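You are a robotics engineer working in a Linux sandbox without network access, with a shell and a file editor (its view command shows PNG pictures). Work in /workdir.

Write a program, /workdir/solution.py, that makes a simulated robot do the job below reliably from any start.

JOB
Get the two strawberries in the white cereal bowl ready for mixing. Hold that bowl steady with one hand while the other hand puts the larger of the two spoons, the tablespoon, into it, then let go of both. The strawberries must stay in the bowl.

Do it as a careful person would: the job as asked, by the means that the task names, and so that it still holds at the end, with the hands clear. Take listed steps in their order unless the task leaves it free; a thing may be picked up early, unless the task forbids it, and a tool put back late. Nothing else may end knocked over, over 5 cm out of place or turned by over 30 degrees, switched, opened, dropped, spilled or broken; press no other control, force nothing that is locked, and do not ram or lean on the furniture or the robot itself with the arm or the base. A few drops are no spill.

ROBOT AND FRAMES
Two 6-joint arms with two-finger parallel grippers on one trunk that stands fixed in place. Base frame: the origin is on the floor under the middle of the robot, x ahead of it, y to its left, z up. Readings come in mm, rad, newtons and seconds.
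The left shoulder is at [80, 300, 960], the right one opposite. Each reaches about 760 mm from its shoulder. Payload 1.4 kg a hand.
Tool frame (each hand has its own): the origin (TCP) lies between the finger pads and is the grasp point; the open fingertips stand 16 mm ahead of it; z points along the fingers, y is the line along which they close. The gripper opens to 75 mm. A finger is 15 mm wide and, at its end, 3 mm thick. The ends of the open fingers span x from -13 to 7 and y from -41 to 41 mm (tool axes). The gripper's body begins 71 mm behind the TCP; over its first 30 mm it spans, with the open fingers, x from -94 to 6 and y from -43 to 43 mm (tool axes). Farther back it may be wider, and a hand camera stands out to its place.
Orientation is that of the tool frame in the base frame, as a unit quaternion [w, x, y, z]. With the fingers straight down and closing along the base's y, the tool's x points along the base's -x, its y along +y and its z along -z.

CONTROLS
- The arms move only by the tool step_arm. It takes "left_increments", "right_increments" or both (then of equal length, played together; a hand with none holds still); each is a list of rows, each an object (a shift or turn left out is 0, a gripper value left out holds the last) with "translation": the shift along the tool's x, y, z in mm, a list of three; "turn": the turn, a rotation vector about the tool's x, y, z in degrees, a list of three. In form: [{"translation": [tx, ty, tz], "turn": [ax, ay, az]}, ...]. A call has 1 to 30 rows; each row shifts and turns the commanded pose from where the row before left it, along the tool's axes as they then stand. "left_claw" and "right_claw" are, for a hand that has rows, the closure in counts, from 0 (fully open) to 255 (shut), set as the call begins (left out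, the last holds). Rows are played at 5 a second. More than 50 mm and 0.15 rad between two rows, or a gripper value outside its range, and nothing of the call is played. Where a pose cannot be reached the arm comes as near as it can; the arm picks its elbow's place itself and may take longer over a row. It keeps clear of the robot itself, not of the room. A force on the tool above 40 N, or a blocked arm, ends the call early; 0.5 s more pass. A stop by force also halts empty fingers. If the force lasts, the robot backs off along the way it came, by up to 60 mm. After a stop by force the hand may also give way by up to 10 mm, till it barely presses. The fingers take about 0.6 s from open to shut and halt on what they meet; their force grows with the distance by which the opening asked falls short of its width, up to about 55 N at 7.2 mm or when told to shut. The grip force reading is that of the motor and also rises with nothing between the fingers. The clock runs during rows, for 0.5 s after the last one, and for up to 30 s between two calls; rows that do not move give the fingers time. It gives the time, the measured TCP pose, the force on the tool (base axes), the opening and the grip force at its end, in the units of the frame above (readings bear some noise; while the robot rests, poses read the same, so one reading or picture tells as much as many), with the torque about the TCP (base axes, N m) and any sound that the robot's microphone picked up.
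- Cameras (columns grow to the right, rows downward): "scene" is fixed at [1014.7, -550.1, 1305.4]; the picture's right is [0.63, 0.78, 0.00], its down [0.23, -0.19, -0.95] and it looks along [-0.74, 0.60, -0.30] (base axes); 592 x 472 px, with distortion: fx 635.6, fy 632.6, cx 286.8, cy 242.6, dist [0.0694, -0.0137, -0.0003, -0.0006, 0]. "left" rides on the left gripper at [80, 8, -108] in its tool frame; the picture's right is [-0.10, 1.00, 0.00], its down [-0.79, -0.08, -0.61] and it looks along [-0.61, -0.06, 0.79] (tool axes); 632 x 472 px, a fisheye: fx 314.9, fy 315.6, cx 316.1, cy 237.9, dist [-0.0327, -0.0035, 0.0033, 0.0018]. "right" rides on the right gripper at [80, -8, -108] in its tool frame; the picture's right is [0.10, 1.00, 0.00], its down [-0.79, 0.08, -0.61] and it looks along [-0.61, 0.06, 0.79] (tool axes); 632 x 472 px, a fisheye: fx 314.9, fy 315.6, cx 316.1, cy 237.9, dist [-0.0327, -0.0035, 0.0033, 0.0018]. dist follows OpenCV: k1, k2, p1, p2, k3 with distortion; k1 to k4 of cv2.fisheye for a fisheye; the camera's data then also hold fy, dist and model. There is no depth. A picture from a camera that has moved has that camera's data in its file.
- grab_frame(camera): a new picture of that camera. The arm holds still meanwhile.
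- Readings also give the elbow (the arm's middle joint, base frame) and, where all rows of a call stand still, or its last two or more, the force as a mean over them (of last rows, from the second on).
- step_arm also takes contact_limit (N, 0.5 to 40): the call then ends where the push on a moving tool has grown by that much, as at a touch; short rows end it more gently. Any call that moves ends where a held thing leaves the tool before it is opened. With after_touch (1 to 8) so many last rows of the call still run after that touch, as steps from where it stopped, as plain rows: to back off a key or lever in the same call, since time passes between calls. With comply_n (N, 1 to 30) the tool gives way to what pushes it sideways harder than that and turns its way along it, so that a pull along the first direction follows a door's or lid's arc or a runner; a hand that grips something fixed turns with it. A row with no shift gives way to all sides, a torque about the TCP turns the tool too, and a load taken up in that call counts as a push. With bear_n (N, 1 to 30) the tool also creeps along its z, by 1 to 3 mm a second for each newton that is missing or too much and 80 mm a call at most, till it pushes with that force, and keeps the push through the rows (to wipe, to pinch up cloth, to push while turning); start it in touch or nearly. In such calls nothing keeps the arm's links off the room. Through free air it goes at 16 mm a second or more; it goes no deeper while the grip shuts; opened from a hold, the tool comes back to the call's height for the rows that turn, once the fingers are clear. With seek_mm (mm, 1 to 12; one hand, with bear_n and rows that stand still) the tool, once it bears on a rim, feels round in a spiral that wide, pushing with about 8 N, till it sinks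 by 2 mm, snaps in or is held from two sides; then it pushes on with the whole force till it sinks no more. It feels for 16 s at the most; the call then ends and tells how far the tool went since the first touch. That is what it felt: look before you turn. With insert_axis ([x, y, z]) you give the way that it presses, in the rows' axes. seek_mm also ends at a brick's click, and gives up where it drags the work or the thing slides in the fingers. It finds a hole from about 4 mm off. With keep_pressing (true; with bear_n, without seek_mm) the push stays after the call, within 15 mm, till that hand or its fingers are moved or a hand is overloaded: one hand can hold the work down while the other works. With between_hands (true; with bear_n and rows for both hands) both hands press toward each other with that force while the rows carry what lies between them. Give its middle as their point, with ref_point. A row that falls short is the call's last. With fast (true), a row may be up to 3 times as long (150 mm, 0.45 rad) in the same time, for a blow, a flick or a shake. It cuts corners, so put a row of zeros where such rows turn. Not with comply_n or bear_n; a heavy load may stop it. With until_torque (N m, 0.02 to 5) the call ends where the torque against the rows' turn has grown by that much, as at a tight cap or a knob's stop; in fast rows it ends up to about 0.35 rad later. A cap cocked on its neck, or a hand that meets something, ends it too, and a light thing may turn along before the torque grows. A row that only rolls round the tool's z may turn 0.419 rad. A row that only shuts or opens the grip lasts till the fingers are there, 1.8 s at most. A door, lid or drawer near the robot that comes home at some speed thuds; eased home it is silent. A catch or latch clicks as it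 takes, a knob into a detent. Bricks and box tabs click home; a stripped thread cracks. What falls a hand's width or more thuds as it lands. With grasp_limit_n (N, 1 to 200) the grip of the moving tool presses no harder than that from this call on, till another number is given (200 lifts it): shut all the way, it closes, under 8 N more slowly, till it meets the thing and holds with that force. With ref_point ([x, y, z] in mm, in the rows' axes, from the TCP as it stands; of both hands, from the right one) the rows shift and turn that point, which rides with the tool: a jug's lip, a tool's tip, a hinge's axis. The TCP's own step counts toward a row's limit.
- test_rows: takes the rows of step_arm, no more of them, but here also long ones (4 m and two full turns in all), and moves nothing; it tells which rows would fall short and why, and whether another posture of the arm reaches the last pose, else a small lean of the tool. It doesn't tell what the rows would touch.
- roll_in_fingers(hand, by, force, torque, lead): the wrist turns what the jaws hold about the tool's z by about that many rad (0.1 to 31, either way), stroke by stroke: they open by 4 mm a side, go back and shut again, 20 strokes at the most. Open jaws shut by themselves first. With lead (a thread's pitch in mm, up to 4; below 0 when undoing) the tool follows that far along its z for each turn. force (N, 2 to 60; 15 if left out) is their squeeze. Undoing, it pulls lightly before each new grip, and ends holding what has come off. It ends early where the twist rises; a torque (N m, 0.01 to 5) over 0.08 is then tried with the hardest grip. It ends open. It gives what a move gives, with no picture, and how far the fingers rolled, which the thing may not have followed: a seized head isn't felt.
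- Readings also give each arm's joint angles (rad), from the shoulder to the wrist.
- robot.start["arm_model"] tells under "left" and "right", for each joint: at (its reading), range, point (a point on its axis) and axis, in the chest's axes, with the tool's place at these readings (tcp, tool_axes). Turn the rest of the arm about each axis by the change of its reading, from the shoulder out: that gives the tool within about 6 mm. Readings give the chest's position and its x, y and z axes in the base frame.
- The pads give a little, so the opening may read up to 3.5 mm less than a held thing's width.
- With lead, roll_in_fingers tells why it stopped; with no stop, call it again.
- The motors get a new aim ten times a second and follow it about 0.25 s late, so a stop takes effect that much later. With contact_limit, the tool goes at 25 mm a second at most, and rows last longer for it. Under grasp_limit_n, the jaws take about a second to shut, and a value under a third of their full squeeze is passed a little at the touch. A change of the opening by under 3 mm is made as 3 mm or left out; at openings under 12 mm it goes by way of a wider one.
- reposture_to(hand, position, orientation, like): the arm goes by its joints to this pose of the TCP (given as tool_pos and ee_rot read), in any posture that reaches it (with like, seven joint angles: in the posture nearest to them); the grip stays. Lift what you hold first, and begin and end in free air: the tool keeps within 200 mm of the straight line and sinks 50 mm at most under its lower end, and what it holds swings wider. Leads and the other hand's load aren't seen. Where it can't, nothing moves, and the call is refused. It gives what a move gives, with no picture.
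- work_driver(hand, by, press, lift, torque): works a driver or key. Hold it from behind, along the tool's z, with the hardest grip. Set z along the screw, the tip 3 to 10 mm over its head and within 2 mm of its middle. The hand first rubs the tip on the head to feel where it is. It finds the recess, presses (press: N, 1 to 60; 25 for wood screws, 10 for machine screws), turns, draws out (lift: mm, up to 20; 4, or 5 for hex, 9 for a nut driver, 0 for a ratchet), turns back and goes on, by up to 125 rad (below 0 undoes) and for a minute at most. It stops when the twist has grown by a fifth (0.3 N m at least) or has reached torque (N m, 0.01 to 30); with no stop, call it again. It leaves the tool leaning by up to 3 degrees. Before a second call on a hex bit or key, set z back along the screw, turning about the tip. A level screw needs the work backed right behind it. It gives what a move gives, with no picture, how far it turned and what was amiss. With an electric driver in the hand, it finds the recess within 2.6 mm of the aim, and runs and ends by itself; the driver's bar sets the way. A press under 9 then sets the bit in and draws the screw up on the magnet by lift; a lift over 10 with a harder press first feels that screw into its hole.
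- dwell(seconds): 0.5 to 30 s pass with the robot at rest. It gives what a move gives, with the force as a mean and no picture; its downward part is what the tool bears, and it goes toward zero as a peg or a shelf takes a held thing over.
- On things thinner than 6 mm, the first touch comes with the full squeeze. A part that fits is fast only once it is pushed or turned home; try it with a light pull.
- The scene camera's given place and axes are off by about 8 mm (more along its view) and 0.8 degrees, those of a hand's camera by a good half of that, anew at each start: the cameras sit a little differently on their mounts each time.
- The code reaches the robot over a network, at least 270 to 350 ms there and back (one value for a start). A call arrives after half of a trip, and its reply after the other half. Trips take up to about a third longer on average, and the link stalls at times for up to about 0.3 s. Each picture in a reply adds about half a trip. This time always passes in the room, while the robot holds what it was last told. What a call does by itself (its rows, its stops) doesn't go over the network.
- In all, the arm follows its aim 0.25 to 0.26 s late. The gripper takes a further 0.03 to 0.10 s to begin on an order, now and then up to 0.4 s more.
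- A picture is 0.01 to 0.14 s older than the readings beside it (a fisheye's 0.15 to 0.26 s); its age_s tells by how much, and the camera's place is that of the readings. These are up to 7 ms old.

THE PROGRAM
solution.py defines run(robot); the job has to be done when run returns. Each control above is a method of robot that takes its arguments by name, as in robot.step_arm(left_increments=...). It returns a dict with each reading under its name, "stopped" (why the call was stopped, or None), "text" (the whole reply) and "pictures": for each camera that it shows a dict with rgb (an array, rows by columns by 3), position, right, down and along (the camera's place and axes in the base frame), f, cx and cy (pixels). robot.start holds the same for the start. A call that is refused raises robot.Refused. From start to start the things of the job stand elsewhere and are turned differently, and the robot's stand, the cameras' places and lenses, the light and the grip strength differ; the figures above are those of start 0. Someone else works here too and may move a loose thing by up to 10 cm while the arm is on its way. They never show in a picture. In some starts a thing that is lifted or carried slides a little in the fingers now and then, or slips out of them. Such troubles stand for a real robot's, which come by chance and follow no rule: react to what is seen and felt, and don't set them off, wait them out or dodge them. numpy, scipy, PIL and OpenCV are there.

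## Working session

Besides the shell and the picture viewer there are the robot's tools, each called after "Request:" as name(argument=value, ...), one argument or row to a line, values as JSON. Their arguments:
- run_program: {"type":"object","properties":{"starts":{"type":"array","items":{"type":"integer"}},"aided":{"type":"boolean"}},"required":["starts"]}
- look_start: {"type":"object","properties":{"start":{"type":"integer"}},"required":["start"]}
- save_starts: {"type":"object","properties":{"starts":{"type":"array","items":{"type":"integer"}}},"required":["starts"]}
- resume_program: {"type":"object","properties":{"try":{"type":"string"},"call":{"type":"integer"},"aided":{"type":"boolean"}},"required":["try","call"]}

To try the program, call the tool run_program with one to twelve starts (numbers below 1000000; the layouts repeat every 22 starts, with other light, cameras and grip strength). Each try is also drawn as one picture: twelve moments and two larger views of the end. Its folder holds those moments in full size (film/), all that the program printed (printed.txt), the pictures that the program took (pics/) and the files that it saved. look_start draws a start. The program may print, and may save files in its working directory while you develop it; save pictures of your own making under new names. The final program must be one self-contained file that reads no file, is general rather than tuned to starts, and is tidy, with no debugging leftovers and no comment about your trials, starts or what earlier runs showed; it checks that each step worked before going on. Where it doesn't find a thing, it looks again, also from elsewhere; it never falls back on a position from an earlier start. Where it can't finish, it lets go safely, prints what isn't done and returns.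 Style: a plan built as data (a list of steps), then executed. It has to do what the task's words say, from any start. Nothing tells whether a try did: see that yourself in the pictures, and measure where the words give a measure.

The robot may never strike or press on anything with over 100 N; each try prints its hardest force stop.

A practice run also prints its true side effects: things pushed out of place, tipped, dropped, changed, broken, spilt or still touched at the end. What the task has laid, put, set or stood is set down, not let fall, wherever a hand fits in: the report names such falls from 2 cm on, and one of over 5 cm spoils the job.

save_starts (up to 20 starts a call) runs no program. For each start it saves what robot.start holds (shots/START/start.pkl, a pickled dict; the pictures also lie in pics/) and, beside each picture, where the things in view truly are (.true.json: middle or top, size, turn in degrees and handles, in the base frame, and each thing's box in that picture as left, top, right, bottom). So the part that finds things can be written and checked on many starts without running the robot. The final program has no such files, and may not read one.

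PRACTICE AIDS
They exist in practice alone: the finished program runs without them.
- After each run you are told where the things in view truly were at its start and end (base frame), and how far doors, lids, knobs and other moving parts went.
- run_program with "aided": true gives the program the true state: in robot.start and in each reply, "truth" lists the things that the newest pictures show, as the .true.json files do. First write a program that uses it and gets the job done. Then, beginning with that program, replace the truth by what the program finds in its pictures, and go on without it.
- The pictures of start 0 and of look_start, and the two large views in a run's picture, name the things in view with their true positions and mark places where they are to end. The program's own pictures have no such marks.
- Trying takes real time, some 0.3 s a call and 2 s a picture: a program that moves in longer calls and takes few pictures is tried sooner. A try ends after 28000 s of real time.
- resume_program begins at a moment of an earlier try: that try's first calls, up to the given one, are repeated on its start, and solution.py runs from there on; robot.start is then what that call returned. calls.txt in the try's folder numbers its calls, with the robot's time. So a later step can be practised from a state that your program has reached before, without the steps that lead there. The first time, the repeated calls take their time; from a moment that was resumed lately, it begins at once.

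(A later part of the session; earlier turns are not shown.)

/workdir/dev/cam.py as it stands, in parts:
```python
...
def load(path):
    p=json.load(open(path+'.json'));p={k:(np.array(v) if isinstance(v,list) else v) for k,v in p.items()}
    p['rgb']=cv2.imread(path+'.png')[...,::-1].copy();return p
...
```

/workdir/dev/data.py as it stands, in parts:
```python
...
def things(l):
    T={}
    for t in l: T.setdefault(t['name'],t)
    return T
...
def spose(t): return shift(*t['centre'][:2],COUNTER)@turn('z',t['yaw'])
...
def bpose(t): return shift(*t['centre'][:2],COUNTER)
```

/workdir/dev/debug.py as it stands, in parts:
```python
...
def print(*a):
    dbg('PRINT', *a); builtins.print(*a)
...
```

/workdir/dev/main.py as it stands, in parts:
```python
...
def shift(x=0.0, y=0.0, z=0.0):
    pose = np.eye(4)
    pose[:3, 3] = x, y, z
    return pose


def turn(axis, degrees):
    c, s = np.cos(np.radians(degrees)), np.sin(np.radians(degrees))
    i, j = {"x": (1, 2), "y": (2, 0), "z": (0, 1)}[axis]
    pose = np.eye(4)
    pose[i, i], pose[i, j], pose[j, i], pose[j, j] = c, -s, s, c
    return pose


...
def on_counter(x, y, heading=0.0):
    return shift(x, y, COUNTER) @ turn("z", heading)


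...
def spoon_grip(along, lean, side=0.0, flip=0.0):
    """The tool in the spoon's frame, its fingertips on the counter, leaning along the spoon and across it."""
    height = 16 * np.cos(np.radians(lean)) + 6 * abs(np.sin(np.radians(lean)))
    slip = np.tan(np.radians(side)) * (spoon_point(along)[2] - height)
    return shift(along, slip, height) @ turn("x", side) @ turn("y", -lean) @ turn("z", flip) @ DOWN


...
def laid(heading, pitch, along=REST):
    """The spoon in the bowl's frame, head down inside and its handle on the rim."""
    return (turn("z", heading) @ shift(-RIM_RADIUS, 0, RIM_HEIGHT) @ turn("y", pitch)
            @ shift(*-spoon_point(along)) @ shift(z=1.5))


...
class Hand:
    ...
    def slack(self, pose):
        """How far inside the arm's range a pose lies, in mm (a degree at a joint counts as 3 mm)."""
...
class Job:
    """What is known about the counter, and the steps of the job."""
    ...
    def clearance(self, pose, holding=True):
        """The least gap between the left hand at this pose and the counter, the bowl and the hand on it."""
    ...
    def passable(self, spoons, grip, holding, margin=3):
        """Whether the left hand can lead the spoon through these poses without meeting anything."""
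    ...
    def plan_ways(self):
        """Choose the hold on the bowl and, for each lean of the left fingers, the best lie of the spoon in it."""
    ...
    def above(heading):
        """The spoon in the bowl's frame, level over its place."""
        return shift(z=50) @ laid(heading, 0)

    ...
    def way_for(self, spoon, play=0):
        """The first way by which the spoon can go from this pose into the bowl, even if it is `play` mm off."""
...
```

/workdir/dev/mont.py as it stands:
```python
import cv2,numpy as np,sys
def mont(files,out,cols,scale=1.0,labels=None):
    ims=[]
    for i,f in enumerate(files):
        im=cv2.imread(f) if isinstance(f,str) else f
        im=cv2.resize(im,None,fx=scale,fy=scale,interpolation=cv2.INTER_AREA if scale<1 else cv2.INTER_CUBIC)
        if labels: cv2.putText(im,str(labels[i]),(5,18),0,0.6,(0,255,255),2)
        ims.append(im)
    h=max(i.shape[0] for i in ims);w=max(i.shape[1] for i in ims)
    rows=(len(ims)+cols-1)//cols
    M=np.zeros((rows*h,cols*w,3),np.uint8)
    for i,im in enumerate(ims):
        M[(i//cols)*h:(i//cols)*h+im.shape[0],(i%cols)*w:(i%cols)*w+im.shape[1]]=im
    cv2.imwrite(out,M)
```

```bash
cd /workdir/dev && sed -n 760,1200p main.py; cat debug.py; cat build.sh; cat data.py
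```

```text
            choice, path = self.plan_shift()
            self.take_spoon(*choice)
            self.carry(path, 1.2)
            self.spoon = flattened(path[-1])
            self.left.move(shift(z=-5) @ self.spoon @ self.grip, 6)
            self.release_spoon()
            self.find_spoon()
        raise Trouble("the tablespoon could not be laid handy")

    def hold_bowl(self):
        right = self.right
        right.travel(self.bowl @ self.hold @ shift(z=-60))
        self.bowl = self.sight_bowl()
        right.steer(self.bowl @ self.hold @ shift(z=-28), **right.claw(40))
        self.bowl = self.sight_bowl()
        right.steer(self.bowl @ self.hold @ shift(z=-6), 6)
        right.steer(self.bowl @ self.hold @ shift(z=-1), 6)
        dbg("at rim", (np.linalg.inv(self.bowl @ self.hold) @ right.pose)[:3, 3])  # DEBUG
        right.fingers(0, 10)
        if not 2.5 < right.width < 12:
            raise Trouble("the fingers missed the bowl's rim")
        self.seen_bowl = self.sight_bowl()
        self.bowl = on_counter(*apply(self.seen_bowl, (0, 0, RIM_HEIGHT))[:2])

    def bring_spoon(self):
        way = self.way_for(self.spoon)
        if way is None:
            raise Trouble("the tablespoon does not lie handy")
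        dbg("way", way)  # DEBUG
        path = self.plan_carry(self.spoon, way)
        self.take_spoon(HANDLE, way[0])
        self.goal = laid(*way[1:])
        self.carry(path, 7)

    def lay_spoon_in(self):
        left = self.left
        rim = apply(self.seen_bowl, (0, 0, RIM_HEIGHT))
        goal = shift(*rim) @ shift(z=-RIM_HEIGHT) @ self.goal
        for height in (18, -3):
            left.move(shift(z=height) @ goal @ np.linalg.inv(self.sight_carried()) @ left.aim, 7)
            if left.width < 7:
                raise Trouble("the tablespoon slipped")
        self.sight_carried()  # DEBUG
        self.scene()  # DEBUG
        if not 2.5 < left.reading["right_grip_width"] < 12:
            raise Trouble("the bowl slipped from the right hand")

    def release_spoon(self):
        left, self.trail = self.left, []
        if left.width < 45:
            left.fingers(46)
            left.move(shift(z=15) @ left.aim @ shift(z=-40), 10)
        left.rise()

    def release_bowl(self):
        right = self.right
        if right.width < 45:
            right.fingers(46)
            right.move(right.aim @ shift(z=-50), 10)
        right.rise()

    def check_result(self):
        self.left.point_at(on_counter(self.edge + 80, self.bowl[1, 3] + 400))
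        self.find_bowl()
        picture = self.right.look()
        self.bowl = fit(bowl_match, picture, self.bowl, (6, 6, 6, 2.5, 2.5, 0))[0]
        if not self.see_spoon_in_bowl(picture):
            dbg("NOT IN")  # DEBUG
        self.scene()  # DEBUG


FORCE = 200
PLAN = [
    ("find the bowl", Job.find_bowl),
    ("find the counter's edge", Job.find_counter_edge),
    ("find a way to reach the bowl with both hands", Job.plan_ways),
    ("find the tablespoon", Job.find_spoon),
    ("lay the tablespoon handy", Job.lay_spoon_handy),
    ("hold the bowl", Job.hold_bowl),
    ("bring the tablespoon over the bowl", Job.bring_spoon),
    ("lay the tablespoon in the bowl", Job.lay_spoon_in),
    ("let go of the tablespoon", Job.release_spoon),
    ("let go of the bowl", Job.release_bowl),
    ("check the result", Job.check_result),
]


def run(robot):
    job = Job(robot)
    for _ in range(6):
        for done, (name, step) in enumerate(PLAN):
            try:
                step(job)
            except (Trouble, robot.Refused) as trouble:
                print(f"Could not {name}: {trouble}.")
                job.let_go_safely()
                break
        else:
            print("Done: the tablespoon is in the bowl with the strawberries.")
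            return
    print("Not done:", "; ".join(name for name, _ in PLAN[done:]))


import pickle, sys, traceback, builtins
_run = run
_LOG, _TXT = [], []
def dbg(*a):
    _TXT.append(' '.join(str(np.round(x, 2).tolist()) if isinstance(x, (np.ndarray, float, np.floating)) else str(x) for x in a))
def _pose(r, side):
    w, x, y, z = r[side + "_ee_rot"]; p = shift(*r[side + "_tool_pos"]); p[:3, :3] = Rotation.from_quat([x, y, z, w]).as_matrix(); return p
def _chain():
    return '<'.join(f.name for f in traceback.extract_stack()[::-1][2:6] if f.name not in ('play', 'run', '<module>', '<lambda>', '<listcomp>', '<genexpr>'))
class _Proxy:
    def __init__(s, r): s.r, s.start, s.Refused, s.last, s.n = r, r.start, r.Refused, r.start, 0
    def step_arm(s, **k):
        r = s.last = s.r.step_arm(**k); s.n += 1
        for side in ('left', 'right'):
            if side + '_increments' in k:
                dbg(f"  c{s.n} t{r['time']:.0f} {side[0]} n{len(k[side+'_increments'])}", r[side + '_tool_pos'], 'F', r[side + '_ft_force'], 'w', r[side + '_grip_width'], r['stopped'] or '',
                    {a: b for a, b in k.items() if 'incr' not in a} or '', _chain(), [l for l in r['text'].split('\n') if 'sound' in l.lower() or 'heard' in l.lower()] or '')
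        return r
    def grab_frame(s, camera):
        r = s.r.grab_frame(camera=camera); s.n += 1
        T = {}
        for t in r.get('truth', []): T.setdefault(t['name'], t)
        dbg(f"  c{s.n} pic {len(_LOG)} {camera} {_chain()}", *[f"| {n[-5:]} {T[n]['centre']} y{T[n].get('yaw')} t{T[n].get('tilt')}" for n in ('tablespoon', 'dessert bowl') if n in T])
        _LOG.append((_chain(), camera, {k: r[k] for k in ('pictures', 'truth') if k in r}, _pose(s.last, 'left'), _pose(s.last, 'right'), s.last['left_grip_width'], s.last['right_grip_width']))
        return r
    def __getattr__(s, n):
        s.n += 1
        return getattr(s.r, n)
def print(*a):
    dbg('PRINT', *a); builtins.print(*a)
def run(robot):
    try: _run(_Proxy(robot))
    finally:
        pickle.dump(_LOG, open('log.pkl', 'wb')); open('dbg.txt', 'w').write('\n'.join(_TXT) + '\n')
cd /workdir/dev
if [ "$1" = final ]; then grep -v '# DEBUG' main.py > ../solution.py; else cat main.py debug.py > ../solution.py; fi
python -c "import ast;ast.parse(open('/workdir/solution.py').read())"
import glob,pickle,json,numpy as np,os
exec(open('/workdir/dev/main.py').read())
def dbg(*a):pass
OUTLINES=SPOON_CURVES
class H:
    def __init__(s,pose,width): s.pose,s.width=pose,width
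def things(l):
    T={}
    for t in l: T.setdefault(t['name'],t)
    return T
def scene_set(ids):
    for i in ids:
        d=pickle.load(open(f'/workdir/shots/{i}/start.pkl','rb'))
        yield i,Picture(d['pictures']['scene']),things(json.load(open(f'/workdir/shots/{i}/pics/000_scene.true.json'))['things'])
def spose(t): return shift(*t['centre'][:2],COUNTER)@turn('z',t['yaw'])
def draw(pic,im,pose,curves,col):
    for c in curves:
        cv2.polylines(im,[(pic.project(apply(pose,c))*8).astype(np.int32)],False,col,1,cv2.LINE_AA,3)
def bgr(pic,a=1.3): return cv2.convertScaleAbs(pic.data['rgb'][...,::-1].copy(),alpha=a)


def log_set(pattern,cam=None,tag=None):
    for f in sorted(glob.glob('/workdir/runs/'+pattern+'/log.pkl')):
        off={}
        for k,e in enumerate(pickle.load(open(f,'rb'))):
            t,c,r,Lp,Rp=e[:5];w=e[5:] or ((75,75) if 'hover' in t else (40,40))
            P,w={'left':(Lp,w[0]),'right':(Rp,w[1]),'scene':(None,0)}[c]
            if cam and c not in cam: continue
            if c!='scene' and c not in off and w>73:
                X,s=refine(finger_match,Picture(r['pictures'][c]),P,(4,4,4,0,0,0));off[c]=(np.linalg.inv(P)@X)[:3,3]
            if tag and not any(x in t for x in tag.split(',')): continue
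            p=Picture(r['pictures'][c],(0,0,0) if c not in off else -P[:3,:3]@off[c]);p.L,p.R,p.cam,p.tag,p.P,p.w=Lp,Rp,c,t,P,e[5:]
            if c!='scene': p.hide_hand(H(P,w),5)
            yield f.split('/')[3]+':%d'%k,p,things(r.get('truth',[]))
def bpose(t): return shift(*t['centre'][:2],COUNTER)
```

```bash
cd /workdir && ls runs | tail -30 && cat runs/008_start71/dbg.txt | cut -c1-260
```

```text
003_start1
004_start3
005_start1
006_start0
006_start1
006_start5
006_start9
007_start44
007_start45
007_start48
007_start50
007_start52
007_start55
007_start58
007_start59
007_start62
007_start63
008_start71
008_start77
  c1 t2 l n8 [299.8, 244.3, 1007.2] F [-0.8, -0.2, -2.5] w 74.9   move<rise<find_bowl 
  c2 t5 r n8 [299.2, -244.4, 1006.4] F [-0.1, -1.1, -1.5] w 74.9   move<rise<find_bowl 
  c3 pic 0 scene scene<bowl_hints<find_bowl | spoon [494.0, 200.0, 910.0] y-16.0 t4 |  bowl [500.0, -50.0, 934.0] y-90.0 t0
scene bowl [505.31, -35.53, 900.0] 0.63
  c4 t9 r n11 [438.0, -77.4, 1070.5] F [-4.8, -2.5, -2.7] w 74.9  {'right_claw': 0} travel<point_at<locate 
  c5 pic 1 right look<locate<find_bowl | spoon [494.0, 200.0, 910.0] y-16.0 t4 |  bowl [500.0, -50.0, 934.0] y-90.0 t0
mount right [5.1, 2.92, -10.3] 0.51
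see_bowl [511.99, -49.98, 894.92] 0.62 679.12
  c6 t12 l n8 [360.9, 172.1, 1070.1] F [1.4, 1.3, 2.5] w 74.9  {'left_claw': 0} travel<find_counter_edge 
  c7 pic 2 left look<find_counter_edge | spoon [494.0, 200.0, 910.0] y-16.0 t4 |  bowl [500.0, -50.0, 934.0] y-90.0 t0
mount left [0.21, 0.08, -7.81] 0.52
edge 353.99
hold (-135, 0, 0)
ways [(42, -62, 20), (45, -62, 20), (39, -57, 20), (48, -62, 20), (51, -62, 20), (54, -62, 20), (57, -62, 20), (60, -62, 20), (36, -57, 17), (63, -62, 20), (66, -62, 20), (69, -62, 20), (72, -62, 20)]
  c8 pic 3 scene scene<spoon_hints<locate<find_spoon | spoon [494.0, 200.0, 910.0] y-16.0 t4 |  bowl [500.0, -50.0, 934.0] y-90.0 t0
scene spoon [521.59, 212.47, 900.0] -10.42 0.52
  c9 t18 l n8 [469.5, 222.5, 1042.3] F [-6.4, 0.2, -4.8] w 74.9  {'left_claw': 0} travel<point_at<locate 
  c10 pic 4 left look<locate<find_spoon | spoon [494.0, 200.0, 910.0] y-16.0 t4 |  bowl [500.0, -50.0, 934.0] y-90.0 t0
see_spoon [505.21, 201.43, 899.41] -13.34 0.57
  c11 t25 r n15 [451.5, -111.0, 1032.1] F [-1.7, -0.4, 0.1] w 74.9   travel<hold_bowl 
  c12 pic 5 right look<sight_bowl<hold_bowl | spoon [494.0, 200.0, 910.0] y-16.0 t4 |  bowl [500.0, -50.0, 934.0] y-90.0 t0
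sight_bowl [500.37, -52.72, 892.62] [-1.3, -0.2, 0.0] 0.78 rim [500.14, -51.19, 960.6]
  c13 t28 r n7 [443.3, -107.4, 979.2] F [5.5, 1.1, 1.7] w 39.9  {'right_claw': 119} move<steer<hold_bowl 
  c14 pic 6 right look<sight_bowl<hold_bowl | spoon [494.0, 200.0, 910.0] y-16.0 t4 |  bowl [500.0, -50.0, 934.0] y-90.0 t0
sight_bowl [500.65, -50.26, 895.59] [-3.2, -1.8, 0.01] 0.68 rim [498.51, -46.46, 963.45]
  c15 t30 r n4 [446.1, -98.9, 975.4] F [4.2, 0.6, 0.9] w 39.9   move<steer<hold_bowl 
  c16 t32 r n3 [446.9, -98.5, 965.7] F [3.6, 1.0, 0.1] w 39.9   move<steer<hold_bowl 
at rim [-0.38, -0.09, -1.01]
  c17 t36 r n8 [447.7, -97.3, 965.9] F [3.0, 0.4, 1.3] w 5.6  {'right_claw': 255, 'grasp_limit_n': 10} fingers<hold_bowl 
  c18 pic 7 right look<sight_bowl<hold_bowl | spoon [494.0, 200.0, 910.0] y-16.0 t4 |  bowl [500.0, -51.0, 934.0] y-92.0 t0
sight_bowl [507.01, -49.53, 892.69] [-3.77, -3.23, 0.05] 0.61 rim [503.18, -45.06, 960.44]
way (42, -62, 20)
  c19 t39 l n5 [454.8, 216.4, 973.6] F [3.4, -1.1, 1.9] w 74.9   travel<take_spoon<bring_spoon 
  c20 pic 8 left look<sight_spoon<take_spoon<bring_spoon | spoon [494.0, 200.0, 910.0] y-16.0 t4 |  bowl [500.0, -51.0, 934.0] y-92.0 t0
sight_spoon [-2.8, -3.44, 0.0] -0.83 z -2.3 0.52 True
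  c21 t42 l n5 [451.2, 212.1, 939.1] F [4.4, 0.4, 1.0] w 39.9  {'left_claw': 119} take_spoon<bring_spoon 
  c22 pic 9 left look<sight_spoon<take_spoon<bring_spoon | spoon [494.0, 200.0, 910.0] y-16.0 t4 |  bowl [500.0, -51.0, 934.0] y-92.0 t0
sight_spoon [2.02, -2.39, 0.0] 1.94 z -1.74 0.41 False
  c23 t45 l n3 [448.8, 208.8, 931.3] F [2.8, -0.3, 1.6] w 39.9  {'left_claw': 119} move<steer<take_spoon 
  c24 t47 l n5 [450.4, 208.2, 923.1] F [-0.5, -0.1, 7.7] w 39.9   move<steer<touch_down 
  c25 t48 l n3 [450.3, 208.2, 922.7] F [-1.9, 1.2, 10.3] w 39.9   move<touch_down<take_spoon 
touch [-5.13, -0.23, -4.53] [0.7, -0.42, 6.79]
  c26 t51 l n8 [455.2, 206.1, 922.9] F [-0.9, 1.1, 7.5] w 12.6  {'left_claw': 255, 'grasp_limit_n': 200} fingers<take_spoon<bring_spoon 
  c27 pic 10 left look<take_spoon<bring_spoon | spoon [497.0, 198.0, 910.0] y-16.0 t2 |  bowl [500.0, -51.0, 934.0] y-92.0 t0
  c28 t53 l n4 [449.4, 212.7, 943.4] F [0.2, -0.3, -2.9] w 12.6   carry<bring_spoon 
  c29 pic 11 left look<carry<bring_spoon | spoon [489.0, 203.0, 927.0] y-15.0 t4 |  bowl [500.0, -51.0, 934.0] y-92.0 t0
  c30 t59 l n24 [454.5, 45.3, 1017.1] F [-4.6, 2.3, -2.4] w 12.6   carry<bring_spoon 
  c31 pic 12 left look<carry<bring_spoon | spoon [474.0, 14.0, 1001.0] y-64.0 t5 |  bowl [500.0, -51.0, 934.0] y-92.0 t0
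  c32 pic 13 right look<sight_carried<lay_spoon_in | spoon [474.0, 14.0, 1001.0] y-64.0 t5 |  bowl [500.0, -51.0, 934.0] y-92.0 t0
sight_carried [469.84, 16.66, 983.95] [-19.5, 0.27, -17.23] [-0.0, 4.57, 0.53] 0.39
  c33 t64 l n9 [468.6, 22.7, 994.7] F [-6.5, 4.2, -4.3] w 12.6   move<lay_spoon_in 
  c34 pic 14 right look<sight_carried<lay_spoon_in | spoon [486.0, -4.0, 969.0] y-65.0 t20 |  bowl [500.0, -51.0, 934.0] y-92.0 t0
sight_carried [478.1, 1.67, 956.47] [-19.79, -1.2, -15.0] [-0.0, 4.05, -0.6] 0.46
  c35 t66 l n5 [468.5, 22.8, 984.0] F [3.1, -1.2, 6.6] w 12.6   move<lay_spoon_in 
  c36 pic 15 right look<sight_carried<lay_spoon_in | spoon [486.0, -4.0, 960.0] y-64.0 t19 |  bowl [500.0, -51.0, 934.0] y-92.0 t0
sight_carried [479.11, 1.57, 947.19] [-19.64, -0.91, -13.59] [-0.0, 3.7, -0.71] 0.46
  c37 pic 16 scene scene<lay_spoon_in | spoon [486.0, -4.0, 960.0] y-64.0 t19 |  bowl [500.0, -51.0, 934.0] y-92.0 t0
  c38 t70 l n4 [468.9, 23.3, 985.0] F [-1.1, 2.0, -0.2] w 45.5  {'left_claw': 99, 'grasp_limit_n': 200} fingers<release_spoon 
  c39 t72 l n7 [457.8, 35.1, 1022.7] F [-7.8, 3.9, -4.7] w 45.5   move<release_spoon 
  c40 t74 r n4 [447.4, -97.1, 964.6] F [3.3, 0.8, 1.7] w 45.5  {'right_claw': 99, 'grasp_limit_n': 200} fingers<release_bowl 
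  c41 t76 r n6 [437.1, -102.5, 1007.6] F [-1.4, 0.3, -1.1] w 45.5   move<release_bowl 
  c42 t80 l n14 [394.9, 348.4, 1040.2] F [-1.3, 0.8, -1.8] w 74.9  {'left_claw': 0} travel<point_at<check_result 
  c43 pic 17 scene scene<bowl_hints<find_bowl<check_result | spoon [486.0, -5.0, 955.0] y-65.0 t19 |  bowl [500.0, -51.0, 934.0] y-92.0 t0
scene bowl [505.46, -37.08, 900.0] 0.54
  c44 t84 r n14 [441.9, -75.4, 1066.4] F [5.0, 2.3, 3.3] w 74.5  {'right_claw': 0} travel<point_at<locate 
  c45 pic 18 right look<locate<find_bowl<check_result | spoon [486.0, -5.0, 955.0] y-65.0 t19 |  bowl [500.0, -51.0, 934.0] y-92.0 t0
see_bowl [512.12, -50.79, 895.56] 0.58 175.85
  c46 pic 19 right look<check_result | spoon [486.0, -5.0, 955.0] y-65.0 t19 |  bowl [500.0, -51.0, 934.0] y-92.0 t0
in_bowl [489.44, -3.04, 942.79] -65.96 [2.73, -5.99, 39.99] 0.52
  c47 pic 20 scene scene<check_result | spoon [486.0, -5.0, 955.0] y-65.0 t19 |  bowl [500.0, -51.0, 934.0] y-92.0 t0
PRINT Done: the tablespoon is in the bowl with the strawberries.
```

```bash
cd /workdir/dev && cat t_plan.py && cat showlog.py && grep -n "take_spoon\|fingers<" ../runs/008_start77/dbg.txt | cut -c1-220 | head -40
```

```text
from data import *
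import data,time,sys
msgs=[]
data.dbg=lambda *a:msgs.append(a)
for i in range(22):
    class Rb: start=pickle.load(open(f'/workdir/shots/{i}/start.pkl','rb'))
    T=things(json.load(open(f'/workdir/shots/{i}/pics/000_scene.true.json'))['things'])
    j=Job(Rb);j.bowl=bpose(T['dessert bowl']);j.edge=j.bowl[0,3]-155;j.spoon=spose(T['tablespoon']);msgs.clear();t0=time.time()
    try:
        j.plan_ways()
        for k in range(4):
            w=j.way_for(j.spoon,8)
            if w: break
            c,path=j.plan_shift();j.spoon=flattened(path[-1])
    except Trouble as e: w=e
    print(i,T['dessert bowl']['centre'][:2],T['tablespoon']['centre'][:2],T['tablespoon']['yaw'],msgs[0][1],j.ways[:1],[(m[1],m[2],round(m[3]),m[4]) for m in msgs if m[0]=='shift'],w,round(time.time()-t0,1))
import sys,pickle
from mont import *
L=pickle.load(open(sys.argv[1]+'/log.pkl','rb'))
sel=sys.argv[2].split(',');sc=float(sys.argv[3]);cols=int(sys.argv[4])
ims=[];lab=[]
for i,(tag,c,r,*_) in enumerate(L):
    if f'{tag}:{c}' in sel or str(i) in sel:
        im=r['pictures'][c]['rgb'][...,::-1].copy()
        if c=='scene' and len(sys.argv)>5:
            x,y=map(int,sys.argv[5].split(','));im=cv2.resize(cv2.getRectSubPix(im,(237,177),(x,y)),(632,472),interpolation=cv2.INTER_CUBIC)
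        ims.append(cv2.convertScaleAbs(im,alpha=1.4));lab.append(f'{i} {tag} {c}')
mont(ims,'m0.png',cols,sc,lab)
19:  c9 t23 l n19 [372.3, 142.2, 968.7] F [1.7, -0.2, 1.0] w 75.0   travel<take_spoon<lay_spoon_handy 
20:  c10 pic 5 left look<sight_spoon<take_spoon<lay_spoon_handy | spoon [379.0, 148.0, 910.0] y78.0 t4 |  bowl [450.0, -150.0, 934.0] y-90.0 t0
22:  c11 t26 l n3 [374.3, 140.5, 946.4] F [0.1, 0.7, 1.3] w 40.0  {'left_claw': 119} take_spoon<lay_spoon_handy 
23:  c12 pic 6 left look<sight_spoon<take_spoon<lay_spoon_handy | spoon [379.0, 148.0, 910.0] y78.0 t4 |  bowl [450.0, -150.0, 934.0] y-90.0 t0
25:  c13 t28 l n4 [374.9, 140.6, 927.7] F [-3.0, 1.4, 0.5] w 40.0  {'left_claw': 119} move<steer<take_spoon 
27:  c15 t31 l n3 [375.5, 139.5, 916.3] F [3.1, 0.9, 8.1] w 40.0   move<touch_down<take_spoon 
29:  c16 t34 l n8 [367.9, 141.3, 915.8] F [0.5, 0.8, 7.6] w 6.7  {'left_claw': 255, 'grasp_limit_n': 200} fingers<take_spoon<lay_spoon_handy 
30:  c17 pic 7 left look<take_spoon<lay_spoon_handy | spoon [375.0, 149.0, 912.0] y78.0 t31 |  bowl [450.0, -150.0, 934.0] y-90.0 t0
36:  c23 t46 l n4 [398.4, 230.0, 917.3] F [1.9, 1.9, 3.6] w 46.0  {'left_claw': 99, 'grasp_limit_n': 200} fingers<release_spoon<lay_spoon_handy 
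51:  c34 t69 r n8 [398.4, -200.3, 964.7] F [-1.1, -0.6, -1.0] w 6.0  {'right_claw': 255, 'grasp_limit_n': 10} fingers<hold_bowl 
55:  c36 t72 l n5 [349.3, 239.0, 976.9] F [2.9, -2.1, 1.4] w 75.0   travel<take_spoon<bring_spoon 
56:  c37 pic 14 left look<sight_spoon<take_spoon<bring_spoon | spoon [409.0, 229.0, 911.0] y-13.0 t168 |  bowl [451.0, -151.0, 934.0] y-93.0 t0
58:  c38 t75 l n7 [350.4, 242.1, 941.3] F [2.7, 0.8, 1.2] w 40.0  {'left_claw': 119} take_spoon<bring_spoon 
59:  c39 pic 15 left look<sight_spoon<take_spoon<bring_spoon | spoon [409.0, 229.0, 911.0] y-13.0 t168 |  bowl [451.0, -151.0, 934.0] y-93.0 t0
61:  c40 t78 l n3 [353.7, 246.7, 931.1] F [-0.5, -0.2, 1.9] w 40.0  {'left_claw': 119} move<steer<take_spoon 
63:  c42 t81 l n3 [354.7, 246.5, 912.7] F [-3.1, 0.5, 7.0] w 40.0   move<touch_down<take_spoon 
65:  c43 t84 l n8 [356.0, 246.5, 912.5] F [-2.5, 0.5, 5.0] w 14.7  {'left_claw': 255, 'grasp_limit_n': 200} fingers<take_spoon<bring_spoon 
66:  c44 pic 16 left look<take_spoon<bring_spoon | spoon [411.0, 234.0, 912.0] y-11.0 t164 |  bowl [451.0, -151.0, 934.0] y-93.0 t0
80:  c55 t104 l n4 [406.7, -66.3, 969.2] F [0.0, 0.2, 0.7] w 46.2  {'left_claw': 99, 'grasp_limit_n': 200} fingers<release_spoon 
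82:  c57 t108 r n4 [398.6, -200.5, 964.7] F [-0.2, -0.2, 0.3] w 46.0  {'right_claw': 99, 'grasp_limit_n': 200} fingers<release_bowl 
```

```bash
cd /workdir/dev && cat > t19.py <<'E'
from data import *
import data,time,sys
i=19
class Rb: start=pickle.load(open(f'/workdir/shots/{i}/start.pkl','rb'))
T=things(json.load(open(f'/workdir/shots/{i}/pics/000_scene.true.json'))['things'])
j=Job(Rb);j.bowl=bpose(T['dessert bowl']);j.edge=j.bowl[0,3]-155;j.spoon=spose(T['tablespoon'])
print(Rb.start['chest position'], j.left.base, j.left.upper,j.left.fore,j.left.link,j.left.wrist,j.left.limits)
j.plan_ways()
for H in (-52,-62):
  for pitch in (20,14,8):
    print('H',H,'pitch',pitch)
    for lean in range(48,79,6):
        row=[]
        for heading in range(-67,-26,5):
            poses=[j.bowl@s@spoon_grip(H,lean) for s in (laid(heading,pitch),j.above(heading))]
            row.append('%3d/%3d/%3d'%(j.left.slack(poses[0]),j.left.slack(poses[1]),min(j.clearance(p,True) for p in poses)))
        print(lean,' '.join(row))
for lean in range(54,79,6):
    print(lean,[ (int(j.clearance(on_counter(j.edge+d,220,-10)@spoon_grip(-52,lean))), int(j.left.slack(on_counter(j.edge+d,220,-10)@spoon_grip(-52,lean)))) for d in (85,95,105,115,125,135)])
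E
python t19.py; python t_plan.py
```

```text
[-0.1, 0.1, 960.1] [ 59.9 300.1 960.1] 264.03607708038675 252.23857754118413 74.27089669224324 [ -44.06001    0.      -166.2492 ] [1.53589 1.53589 2.05949]
H -52 pitch 20
48 -98/-39/ 41 -92/-30/ 36 -87/-22/ 32 -84/-17/ 24 -81/-14/ 15 -81/-13/  3 -82/-15/ -7 -84/-19/-18 -88/-25/-27
54 -75/-16/ 51 -68/ -6/ 43 -62/  1/ 33 -58/  7/ 23 -55/ 10/ 14 -55/ 11/  5 -56/  9/ -5 -59/  5/-17 -64/  0/-28
60 -52/  6/ 52 -43/ 17/ 44 -37/ 25/ 35 -32/ 31/ 24 -29/ 35/ 13 -28/ 35/  3 -30/ 34/ -5 -33/ 30/-13 -38/ 23/-23
66 -28/ 28/ 53 -19/ 39/ 46 -11/ 48/ 37  -6/ 54/ 26  -3/ 58/ 15  -2/ 59/  3  -4/ 57/ -7  -7/ 53/-18 -13/ 45/-27
72  -5/ 48/ 39   5/ 60/ 39  13/ 69/ 38  18/ 76/ 28  21/ 79/ 17  22/ 80/  5  21/ 78/ -7  17/ 74/-19  10/ 67/-31
78  17/ 67/ 23  28/ 79/ 23  37/ 88/ 23  43/ 95/ 23  46/ 98/ 18  47/ 99/  7  45/ 98/ -3  41/ 93/-16  34/ 85/-28
H -52 pitch 14
48 -74/-39/ 50 -67/-30/ 43 -61/-22/ 33 -57/-17/ 23 -54/-14/ 14 -54/-13/  5 -55/-15/ -5 -58/-19/-16 -63/-25/-27
54 -51/-16/ 51 -42/ -6/ 44 -36/  1/ 35 -31/  7/ 24 -28/ 10/ 13 -28/ 11/  3 -29/  9/ -6 -32/  5/-14 -38/  0/-22
60 -27/  6/ 52 -18/ 17/ 45 -11/ 25/ 36  -5/ 31/ 26  -2/ 35/ 14  -2/ 35/  3  -3/ 34/ -8  -7/ 30/-18 -13/ 23/-27
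66  -4/ 28/ 49   5/ 39/ 48  13/ 48/ 38  19/ 54/ 27  22/ 58/ 17  23/ 59/  5  21/ 57/ -7  17/ 53/-19  11/ 45/-31
72  17/ 48/ 32  28/ 60/ 32  37/ 69/ 32  43/ 76/ 29  46/ 79/ 18  47/ 80/  7  45/ 78/ -3  41/ 74/-16  34/ 67/-28
78  39/ 67/ 15  50/ 79/ 15  59/ 88/ 15  66/ 95/ 15  69/ 98/ 15  70/ 99/  8  68/ 98/ -3  64/ 93/-15  57/ 85/-25
H -52 pitch 8
48 -50/-39/ 50 -42/-30/ 43 -35/-22/ 35 -30/-17/ 24 -28/-14/ 13 -27/-13/  3 -28/-15/ -6 -32/-19/-14 -37/-25/-21
54 -27/-16/ 51 -17/ -6/ 45 -10/  1/ 36  -5/  7/ 26  -2/ 10/ 14  -1/ 11/  3  -3/  9/ -8  -6/  5/-18 -12/  0/-27
60  -4/  6/ 47   5/ 17/ 47  13/ 25/ 37  19/ 31/ 27  22/ 35/ 17  23/ 35/  5  22/ 34/ -7  18/ 30/-19  11/ 23/-30
66  18/ 28/ 30  29/ 39/ 30  37/ 48/ 30  43/ 54/ 29  47/ 58/ 17  47/ 59/  6  46/ 57/ -3  41/ 53/-15  35/ 45/-27
72  39/ 48/ 13  50/ 60/ 13  59/ 69/ 13  66/ 76/ 13  69/ 79/ 14  70/ 80/  7  68/ 78/ -4  64/ 74/-16  57/ 67/-26
78  59/ 67/ -3  70/ 79/ -3  80/ 88/ -3  86/ 95/ -3  90/ 98/ -2  91/ 99/  4  89/ 98/ -1  84/ 93/-14  77/ 85/-27
H -62 pitch 20
48 -93/-32/ 50 -86/-22/ 43 -80/-14/ 33 -77/ -9/ 24 -74/ -5/ 15 -74/ -5/  5 -75/ -6/ -6 -78/-10/-19 -82/-16/-31
54 -69/ -9/ 53 -61/  1/ 45 -55/ 10/ 35 -51/ 15/ 25 -48/ 19/ 14 -48/ 20/  4 -49/ 18/ -4 -52/ 14/-16 -57/  7/-28
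60 -46/ 13/ 56 -37/ 25/ 47 -30/ 34/ 38 -25/ 40/ 27 -22/ 44/ 15 -21/ 44/  4 -23/ 43/ -6 -26/ 38/-16 -32/ 31/-24
66 -22/ 35/ 56 -12/ 47/ 49  -5/ 56/ 39   0/ 63/ 30   3/ 67/ 18   4/ 68/  5   2/ 66/ -6  -1/ 61/-18  -7/ 54/-30
72   0/ 56/ 39  11/ 68/ 39  19/ 78/ 39  25/ 85/ 31  29/ 88/ 21  30/ 89/  8  28/ 88/ -4  24/ 83/-17  17/ 75/-30
78  23/ 74/ 23  34/ 87/ 23  43/ 97/ 23  50/104/ 23  53/108/ 22  54/109/ 11  53/107/  0  48/102/-12  41/ 94/-24
H -62 pitch 14
48 -68/-32/ 52 -60/-22/ 44 -54/-14/ 35 -49/ -9/ 24 -47/ -5/ 14 -46/ -5/  4 -47/ -6/ -5 -50/-10/-15 -55/-16/-27
54 -44/ -9/ 55 -35/  1/ 46 -28/ 10/ 37 -23/ 15/ 26 -21/ 19/ 15 -20/ 20/  3 -21/ 18/ -7 -25/ 14/-17 -30/  7/-25
60 -21/ 13/ 59 -11/ 25/ 48  -3/ 34/ 39   1/ 40/ 29   4/ 44/ 17   5/ 44/  5   4/ 43/ -7   0/ 38/-19  -6/ 31/-31
66   1/ 35/ 51  12/ 47/ 51  20/ 56/ 41  26/ 63/ 30  30/ 67/ 20  31/ 68/  8  29/ 66/ -4  25/ 61/-17  18/ 54/-30
72  24/ 56/ 34  35/ 68/ 34  44/ 78/ 34  51/ 85/ 33  54/ 88/ 21  55/ 89/ 10  53/ 88/  0  49/ 83/-11  42/ 75/-24
78  45/ 74/ 17  57/ 87/ 17  67/ 97/ 17  74/104/ 17  77/108/ 19  78/109/ 12  77/107/  0  72/102/-11  64/ 94/-21
H -62 pitch 8
48 -43/-32/ 54 -34/-22/ 45 -27/-14/ 36 -22/ -9/ 26 -19/ -5/ 15 -18/ -5/  3 -20/ -6/ -7 -23/-10/-18 -29/-16/-26
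54 -20/ -9/ 58 -10/  1/ 48  -2/ 10/ 38   2/ 15/ 28   6/ 19/ 17   6/ 20/  5   5/ 18/ -7   1/ 14/-19  -4/  7/-31
60   2/ 13/ 49  13/ 25/ 49  21/ 34/ 40  27/ 40/ 29  31/ 44/ 19  32/ 44/  8  30/ 43/ -4  26/ 38/-17  19/ 31/-30
66  25/ 35/ 32  36/ 47/ 32  45/ 56/ 32  51/ 63/ 32  55/ 67/ 21  56/ 68/  9  54/ 66/ -2  50/ 61/-12  43/ 54/-23
72  46/ 56/ 15  58/ 68/ 15  67/ 78/ 15  74/ 85/ 15  78/ 88/ 17  79/ 89/ 12  77/ 88/  0  72/ 83/-12  65/ 75/-23
78  66/ 74/ -1  78/ 87/ -1  88/ 97/ -1  95/104/ -1  99/108/  0 100/109/ 10  98/107/  4  93/102/ -8  85/ 94/-20
54 [(34, 100), (34, 108), (34, 117), (34, 126), (34, 135), (34, 144)]
60 [(29, 75), (29, 84), (29, 93), (29, 102), (29, 111), (29, 120)]
66 [(24, 52), (24, 61), (24, 70), (24, 79), (24, 88), (24, 98)]
72 [(18, 31), (18, 40), (18, 49), (18, 59), (18, 68), (18, 78)]
78 [(12, 13), (12, 23), (12, 32), (12, 42), (12, 52), (12, 62)]
0 [600.0, -100.0] [513.0, 151.0] -126.0 (-135, 20, 0) [(60, -52, 20)] [((-8.0, 20, 15, 0), -10, 116, 0.3)] (60, -52, 20) 0.4
1 [500.0, -150.0] [532.0, 95.0] -137.0 (-135, 0, 0) [(51, -62, 20)] [((-8.0, -5, 10, 0), -40, 97, 0.3)] (51, -62, 20) 0.3
2 [500.0, -100.0] [468.0, 227.0] -129.0 (-135, 0, 0) [(45, -62, 20)] [((8, 0, 0, 0), -50, 79, 0)] (45, -62, 20) 0.3
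3 [500.0, -50.0] [472.0, 190.0] -65.0 (-135, 0, 0) [(42, -62, 20)] [] (42, -62, 20) 0.0
4 [500.0, -100.0] [518.0, 73.0] 39.0 (-135, 0, 0) [(45, -62, 20)] [((-8.0, 40, 0, 0), -10, -49, 0)] (45, -62, 20) 0.3
5 [500.0, -50.0] [494.0, 200.0] -16.0 (-135, 0, 0) [(42, -62, 20)] [] (42, -62, 20) 0.0
6 [450.0, -150.0] [510.0, 81.0] -89.0 (-135, 0, 0) [(42, -57, 20)] [] (42, -57, 20) 0.0
7 [500.0, -100.0] [473.0, 105.0] -136.0 (-135, 0, 0) [(45, -62, 20)] [((-8.0, 5, 5, 0), -10, 126, 0.3)] (45, -62, 20) 0.3
8 [450.0, -150.0] [385.0, 180.0] -82.0 (-135, 0, 0) [(42, -57, 20)] [] (42, -57, 20) 0.0
9 [500.0, -150.0] [431.0, 180.0] 170.0 (-135, 0, 0) [(51, -62, 20)] [((-8.0, -5, 0, 180), 50, -120, 0)] (48, -62, 17) 0.3
10 [500.0, -150.0] [459.0, 51.0] -10.0 (-135, 0, 0) [(51, -62, 20)] [] (51, -62, 20) 0.0
11 [450.0, -150.0] [379.0, 148.0] 78.0 (-135, 0, 0) [(42, -57, 20)] [((-8.0, 0, 0, 0), -10, -88, 0)] (42, -57, 20) 0.3
12 [550.0, -100.0] [470.0, 188.0] 18.0 (-135, 5, 0) [(54, -62, 20)] [] (54, -62, 20) 0.1
13 [500.0, -50.0] [482.0, 137.0] 54.0 (-135, 0, 0) [(42, -62, 20)] [((-8.0, 25, 0, 0), -10, -64, 0)] (42, -62, 20) 0.3
14 [500.0, -150.0] [488.0, 67.0] 172.0 (-135, 0, 0) [(51, -62, 20)] [((-8.0, -20, 0, 180), 80, -92, 0), ((-8.0, 5, 0, 0), -10, -90, 0)] (51, -62, 20) 0.6
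15 [500.0, -50.0] [420.0, 220.0] 174.0 (-135, 0, 0) [(42, -62, 20)] [((-8.0, 0, 0, 180), -70, 116, 0)] (42, -62, 20) 0.4
16 [500.0, -100.0] [422.0, 202.0] -62.0 (-135, 0, 0) [(45, -62, 20)] [] (45, -62, 20) 0.0
17 [500.0, -150.0] [433.0, 124.0] -88.0 (-135, 0, 0) [(51, -62, 20)] [((-8.0, 5, 0, 0), -10, 78, 0)] (51, -62, 20) 0.3
18 [500.0, -100.0] [456.0, 232.0] -152.0 (-135, 0, 0) [(45, -62, 20)] [((-8.0, -5, 0, 180), 50, -158, 0)] (45, -62, 20) 0.3
19 [600.0, -200.0] [550.0, 121.0] 101.0 (-135, 15, 0) [(72, -52, 20)] [((-8.0, -20, 0, 0), 110, 9, 0), ((-8.0, -20, 0, 0), 110, 0, 0), ((-8.0, -20, 0, 0), 110, 0, 0), ((-8.0, -20, 0, 0), 110, 0, 0)] None 1.3
20 [550.0, -50.0] [481.0, 121.0] -30.0 (-140, 5, 0) [(48, -62, 20)] [] (48, -62, 20) 0.0
21 [500.0, -100.0] [418.0, 117.0] -48.0 (-135, 0, 0) [(45, -62, 20)] [] (45, -62, 20) 0.0
```

```bash
cd /workdir/dev && cat > t19.py <<'E'
from data import *
import data,time,sys
i=19
class Rb: start=pickle.load(open(f'/workdir/shots/{i}/start.pkl','rb'))
T=things(json.load(open(f'/workdir/shots/{i}/pics/000_scene.true.json'))['things'])
j=Job(Rb);j.bowl=bpose(T['dessert bowl']);j.edge=j.bowl[0,3]-155;j.spoon=spose(T['tablespoon'])
j.plan_ways()
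for ways in ([(72,-52,20)],[(66,-52,14)],[(60,-52,8)]):
    j.ways=ways
    print(ways)
    for d in (125,100,75):
        place = on_counter(j.edge + d, 220)
        print(d,[(h,bool(j.way_for(shift(97*(np.cos(np.radians(h))-1))@place@turn('z',h),10))) for h in range(-50,51,10)])
for d in (125,100,75,50):
  print(d)
  for h in range(-50,181,20):
    goal=on_counter(j.edge+d,220,h)
    g=[(l,f) for l in range(-40,41,10) for f in (0,180) if j.passable([goal,shift(z=50)@goal],spoon_grip(-8,l,0,f),False,10)]
    print('  ',h,g)
print([(l,s,f) for l in range(-40,41,10) for s in (-20,-10,0,10,20) for f in (0,180) if j.passable([j.spoon,shift(z=50)@j.spoon],spoon_grip(-8,l,s,f),False,12)])
E
python t19.py
```

```text
[(72, -52, 20)]
125 [(-50, False), (-40, False), (-30, True), (-20, True), (-10, True), (0, True), (10, True), (20, True), (30, True), (40, False), (50, False)]
100 [(-50, True), (-40, True), (-30, True), (-20, True), (-10, True), (0, True), (10, True), (20, True), (30, True), (40, True), (50, True)]
75 [(-50, True), (-40, True), (-30, True), (-20, False), (-10, False), (0, True), (10, True), (20, True), (30, True), (40, True), (50, True)]
[(66, -52, 14)]
125 [(-50, False), (-40, False), (-30, True), (-20, True), (-10, True), (0, True), (10, True), (20, True), (30, True), (40, False), (50, False)]
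100 [(-50, True), (-40, True), (-30, True), (-20, True), (-10, True), (0, True), (10, True), (20, True), (30, True), (40, True), (50, True)]
75 [(-50, True), (-40, True), (-30, True), (-20, True), (-10, True), (0, True), (10, True), (20, True), (30, True), (40, True), (50, True)]
[(60, -52, 8)]
125 [(-50, False), (-40, False), (-30, True), (-20, True), (-10, True), (0, True), (10, True), (20, True), (30, True), (40, False), (50, False)]
100 [(-50, True), (-40, True), (-30, True), (-20, True), (-10, True), (0, True), (10, True), (20, True), (30, True), (40, True), (50, True)]
75 [(-50, True), (-40, True), (-30, True), (-20, True), (-10, True), (0, True), (10, True), (20, True), (30, True), (40, True), (50, True)]
125
   -50 [(30, 0), (40, 0)]
   -30 [(30, 0), (40, 0)]
   -10 [(30, 0), (40, 0)]
   10 [(30, 0), (40, 0)]
   30 [(30, 0), (40, 0)]
   50 [(20, 180), (30, 180), (40, 0)]
   70 []
   90 []
   110 [(-40, 180), (-30, 0), (-20, 0)]
   130 [(-40, 180), (-30, 180)]
   150 [(-40, 180), (-30, 180)]
   170 [(-40, 180), (-30, 180)]
100
   -50 [(20, 0), (30, 0), (40, 0)]
   -30 [(20, 0), (30, 0), (40, 0)]
   -10 [(20, 0), (30, 0), (40, 0)]
   10 [(20, 0), (30, 0), (40, 0)]
   30 [(20, 0), (30, 0), (40, 0)]
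   50 [(10, 180), (20, 180), (30, 0), (30, 180), (40, 0)]
   70 []
   90 []
   110 [(-40, 180), (-30, 0), (-30, 180), (-20, 0)]
   130 [(-40, 180), (-30, 180)]
   150 [(-40, 180), (-30, 180), (-20, 180)]
   170 [(-40, 180), (-30, 180), (-20, 180)]
75
   -50 [(20, 0), (30, 0), (40, 0)]
   -30 [(20, 0), (30, 0), (40, 0)]
   -10 [(20, 0), (30, 0), (40, 0)]
   10 [(20, 0), (30, 0), (40, 0)]
   30 [(20, 0), (30, 0), (40, 0)]
   50 [(10, 180), (20, 0), (20, 180), (30, 0), (30, 180), (40, 0)]
   70 []
   90 [(-30, 0)]
   110 [(-40, 180), (-30, 0), (-30, 180), (-20, 0), (-20, 180), (-10, 0)]
   130 [(-40, 180), (-30, 180), (-20, 180)]
   150 [(-40, 180), (-30, 180), (-20, 180)]
   170 [(-40, 180), (-30, 180), (-20, 180)]
50
   -50 [(10, 0), (20, 0), (30, 0), (40, 0)]
   -30 [(10, 0), (20, 0), (30, 0), (40, 0)]
   -10 [(10, 0), (20, 0), (30, 0), (40, 0)]
   10 [(10, 0), (20, 0), (30, 0), (40, 0)]
   30 [(10, 0), (20, 0), (30, 0), (40, 0)]
   50 [(0, 180), (10, 0), (10, 180), (20, 0), (20, 180), (30, 0), (30, 180), (40, 0)]
   70 [(10, 180), (20, 180), (30, 0), (30, 180), (40, 0)]
   90 [(-40, 180), (-30, 0), (-30, 180), (-20, 0), (-20, 180), (-10, 0)]
   110 [(-40, 180), (-30, 0), (-30, 180), (-20, 0), (-20, 180), (-10, 0)]
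   130 [(-40, 180), (-30, 180), (-20, 180), (-10, 180)]
   150 [(-40, 180), (-30, 180), (-20, 180), (-10, 180)]
   170 [(-40, 180), (-30, 180), (-20, 180), (-10, 180)]
[(-40, -20, 180), (-40, -10, 180), (-40, 0, 180), (-30, -20, 0), (-30, -20, 180), (-30, -10, 0), (-30, -10, 180), (-30, 0, 0), (-20, -20, 0), (-20, -20, 180), (-20, -10, 0), (-20, 0, 0), (-10, -20, 180)]
```

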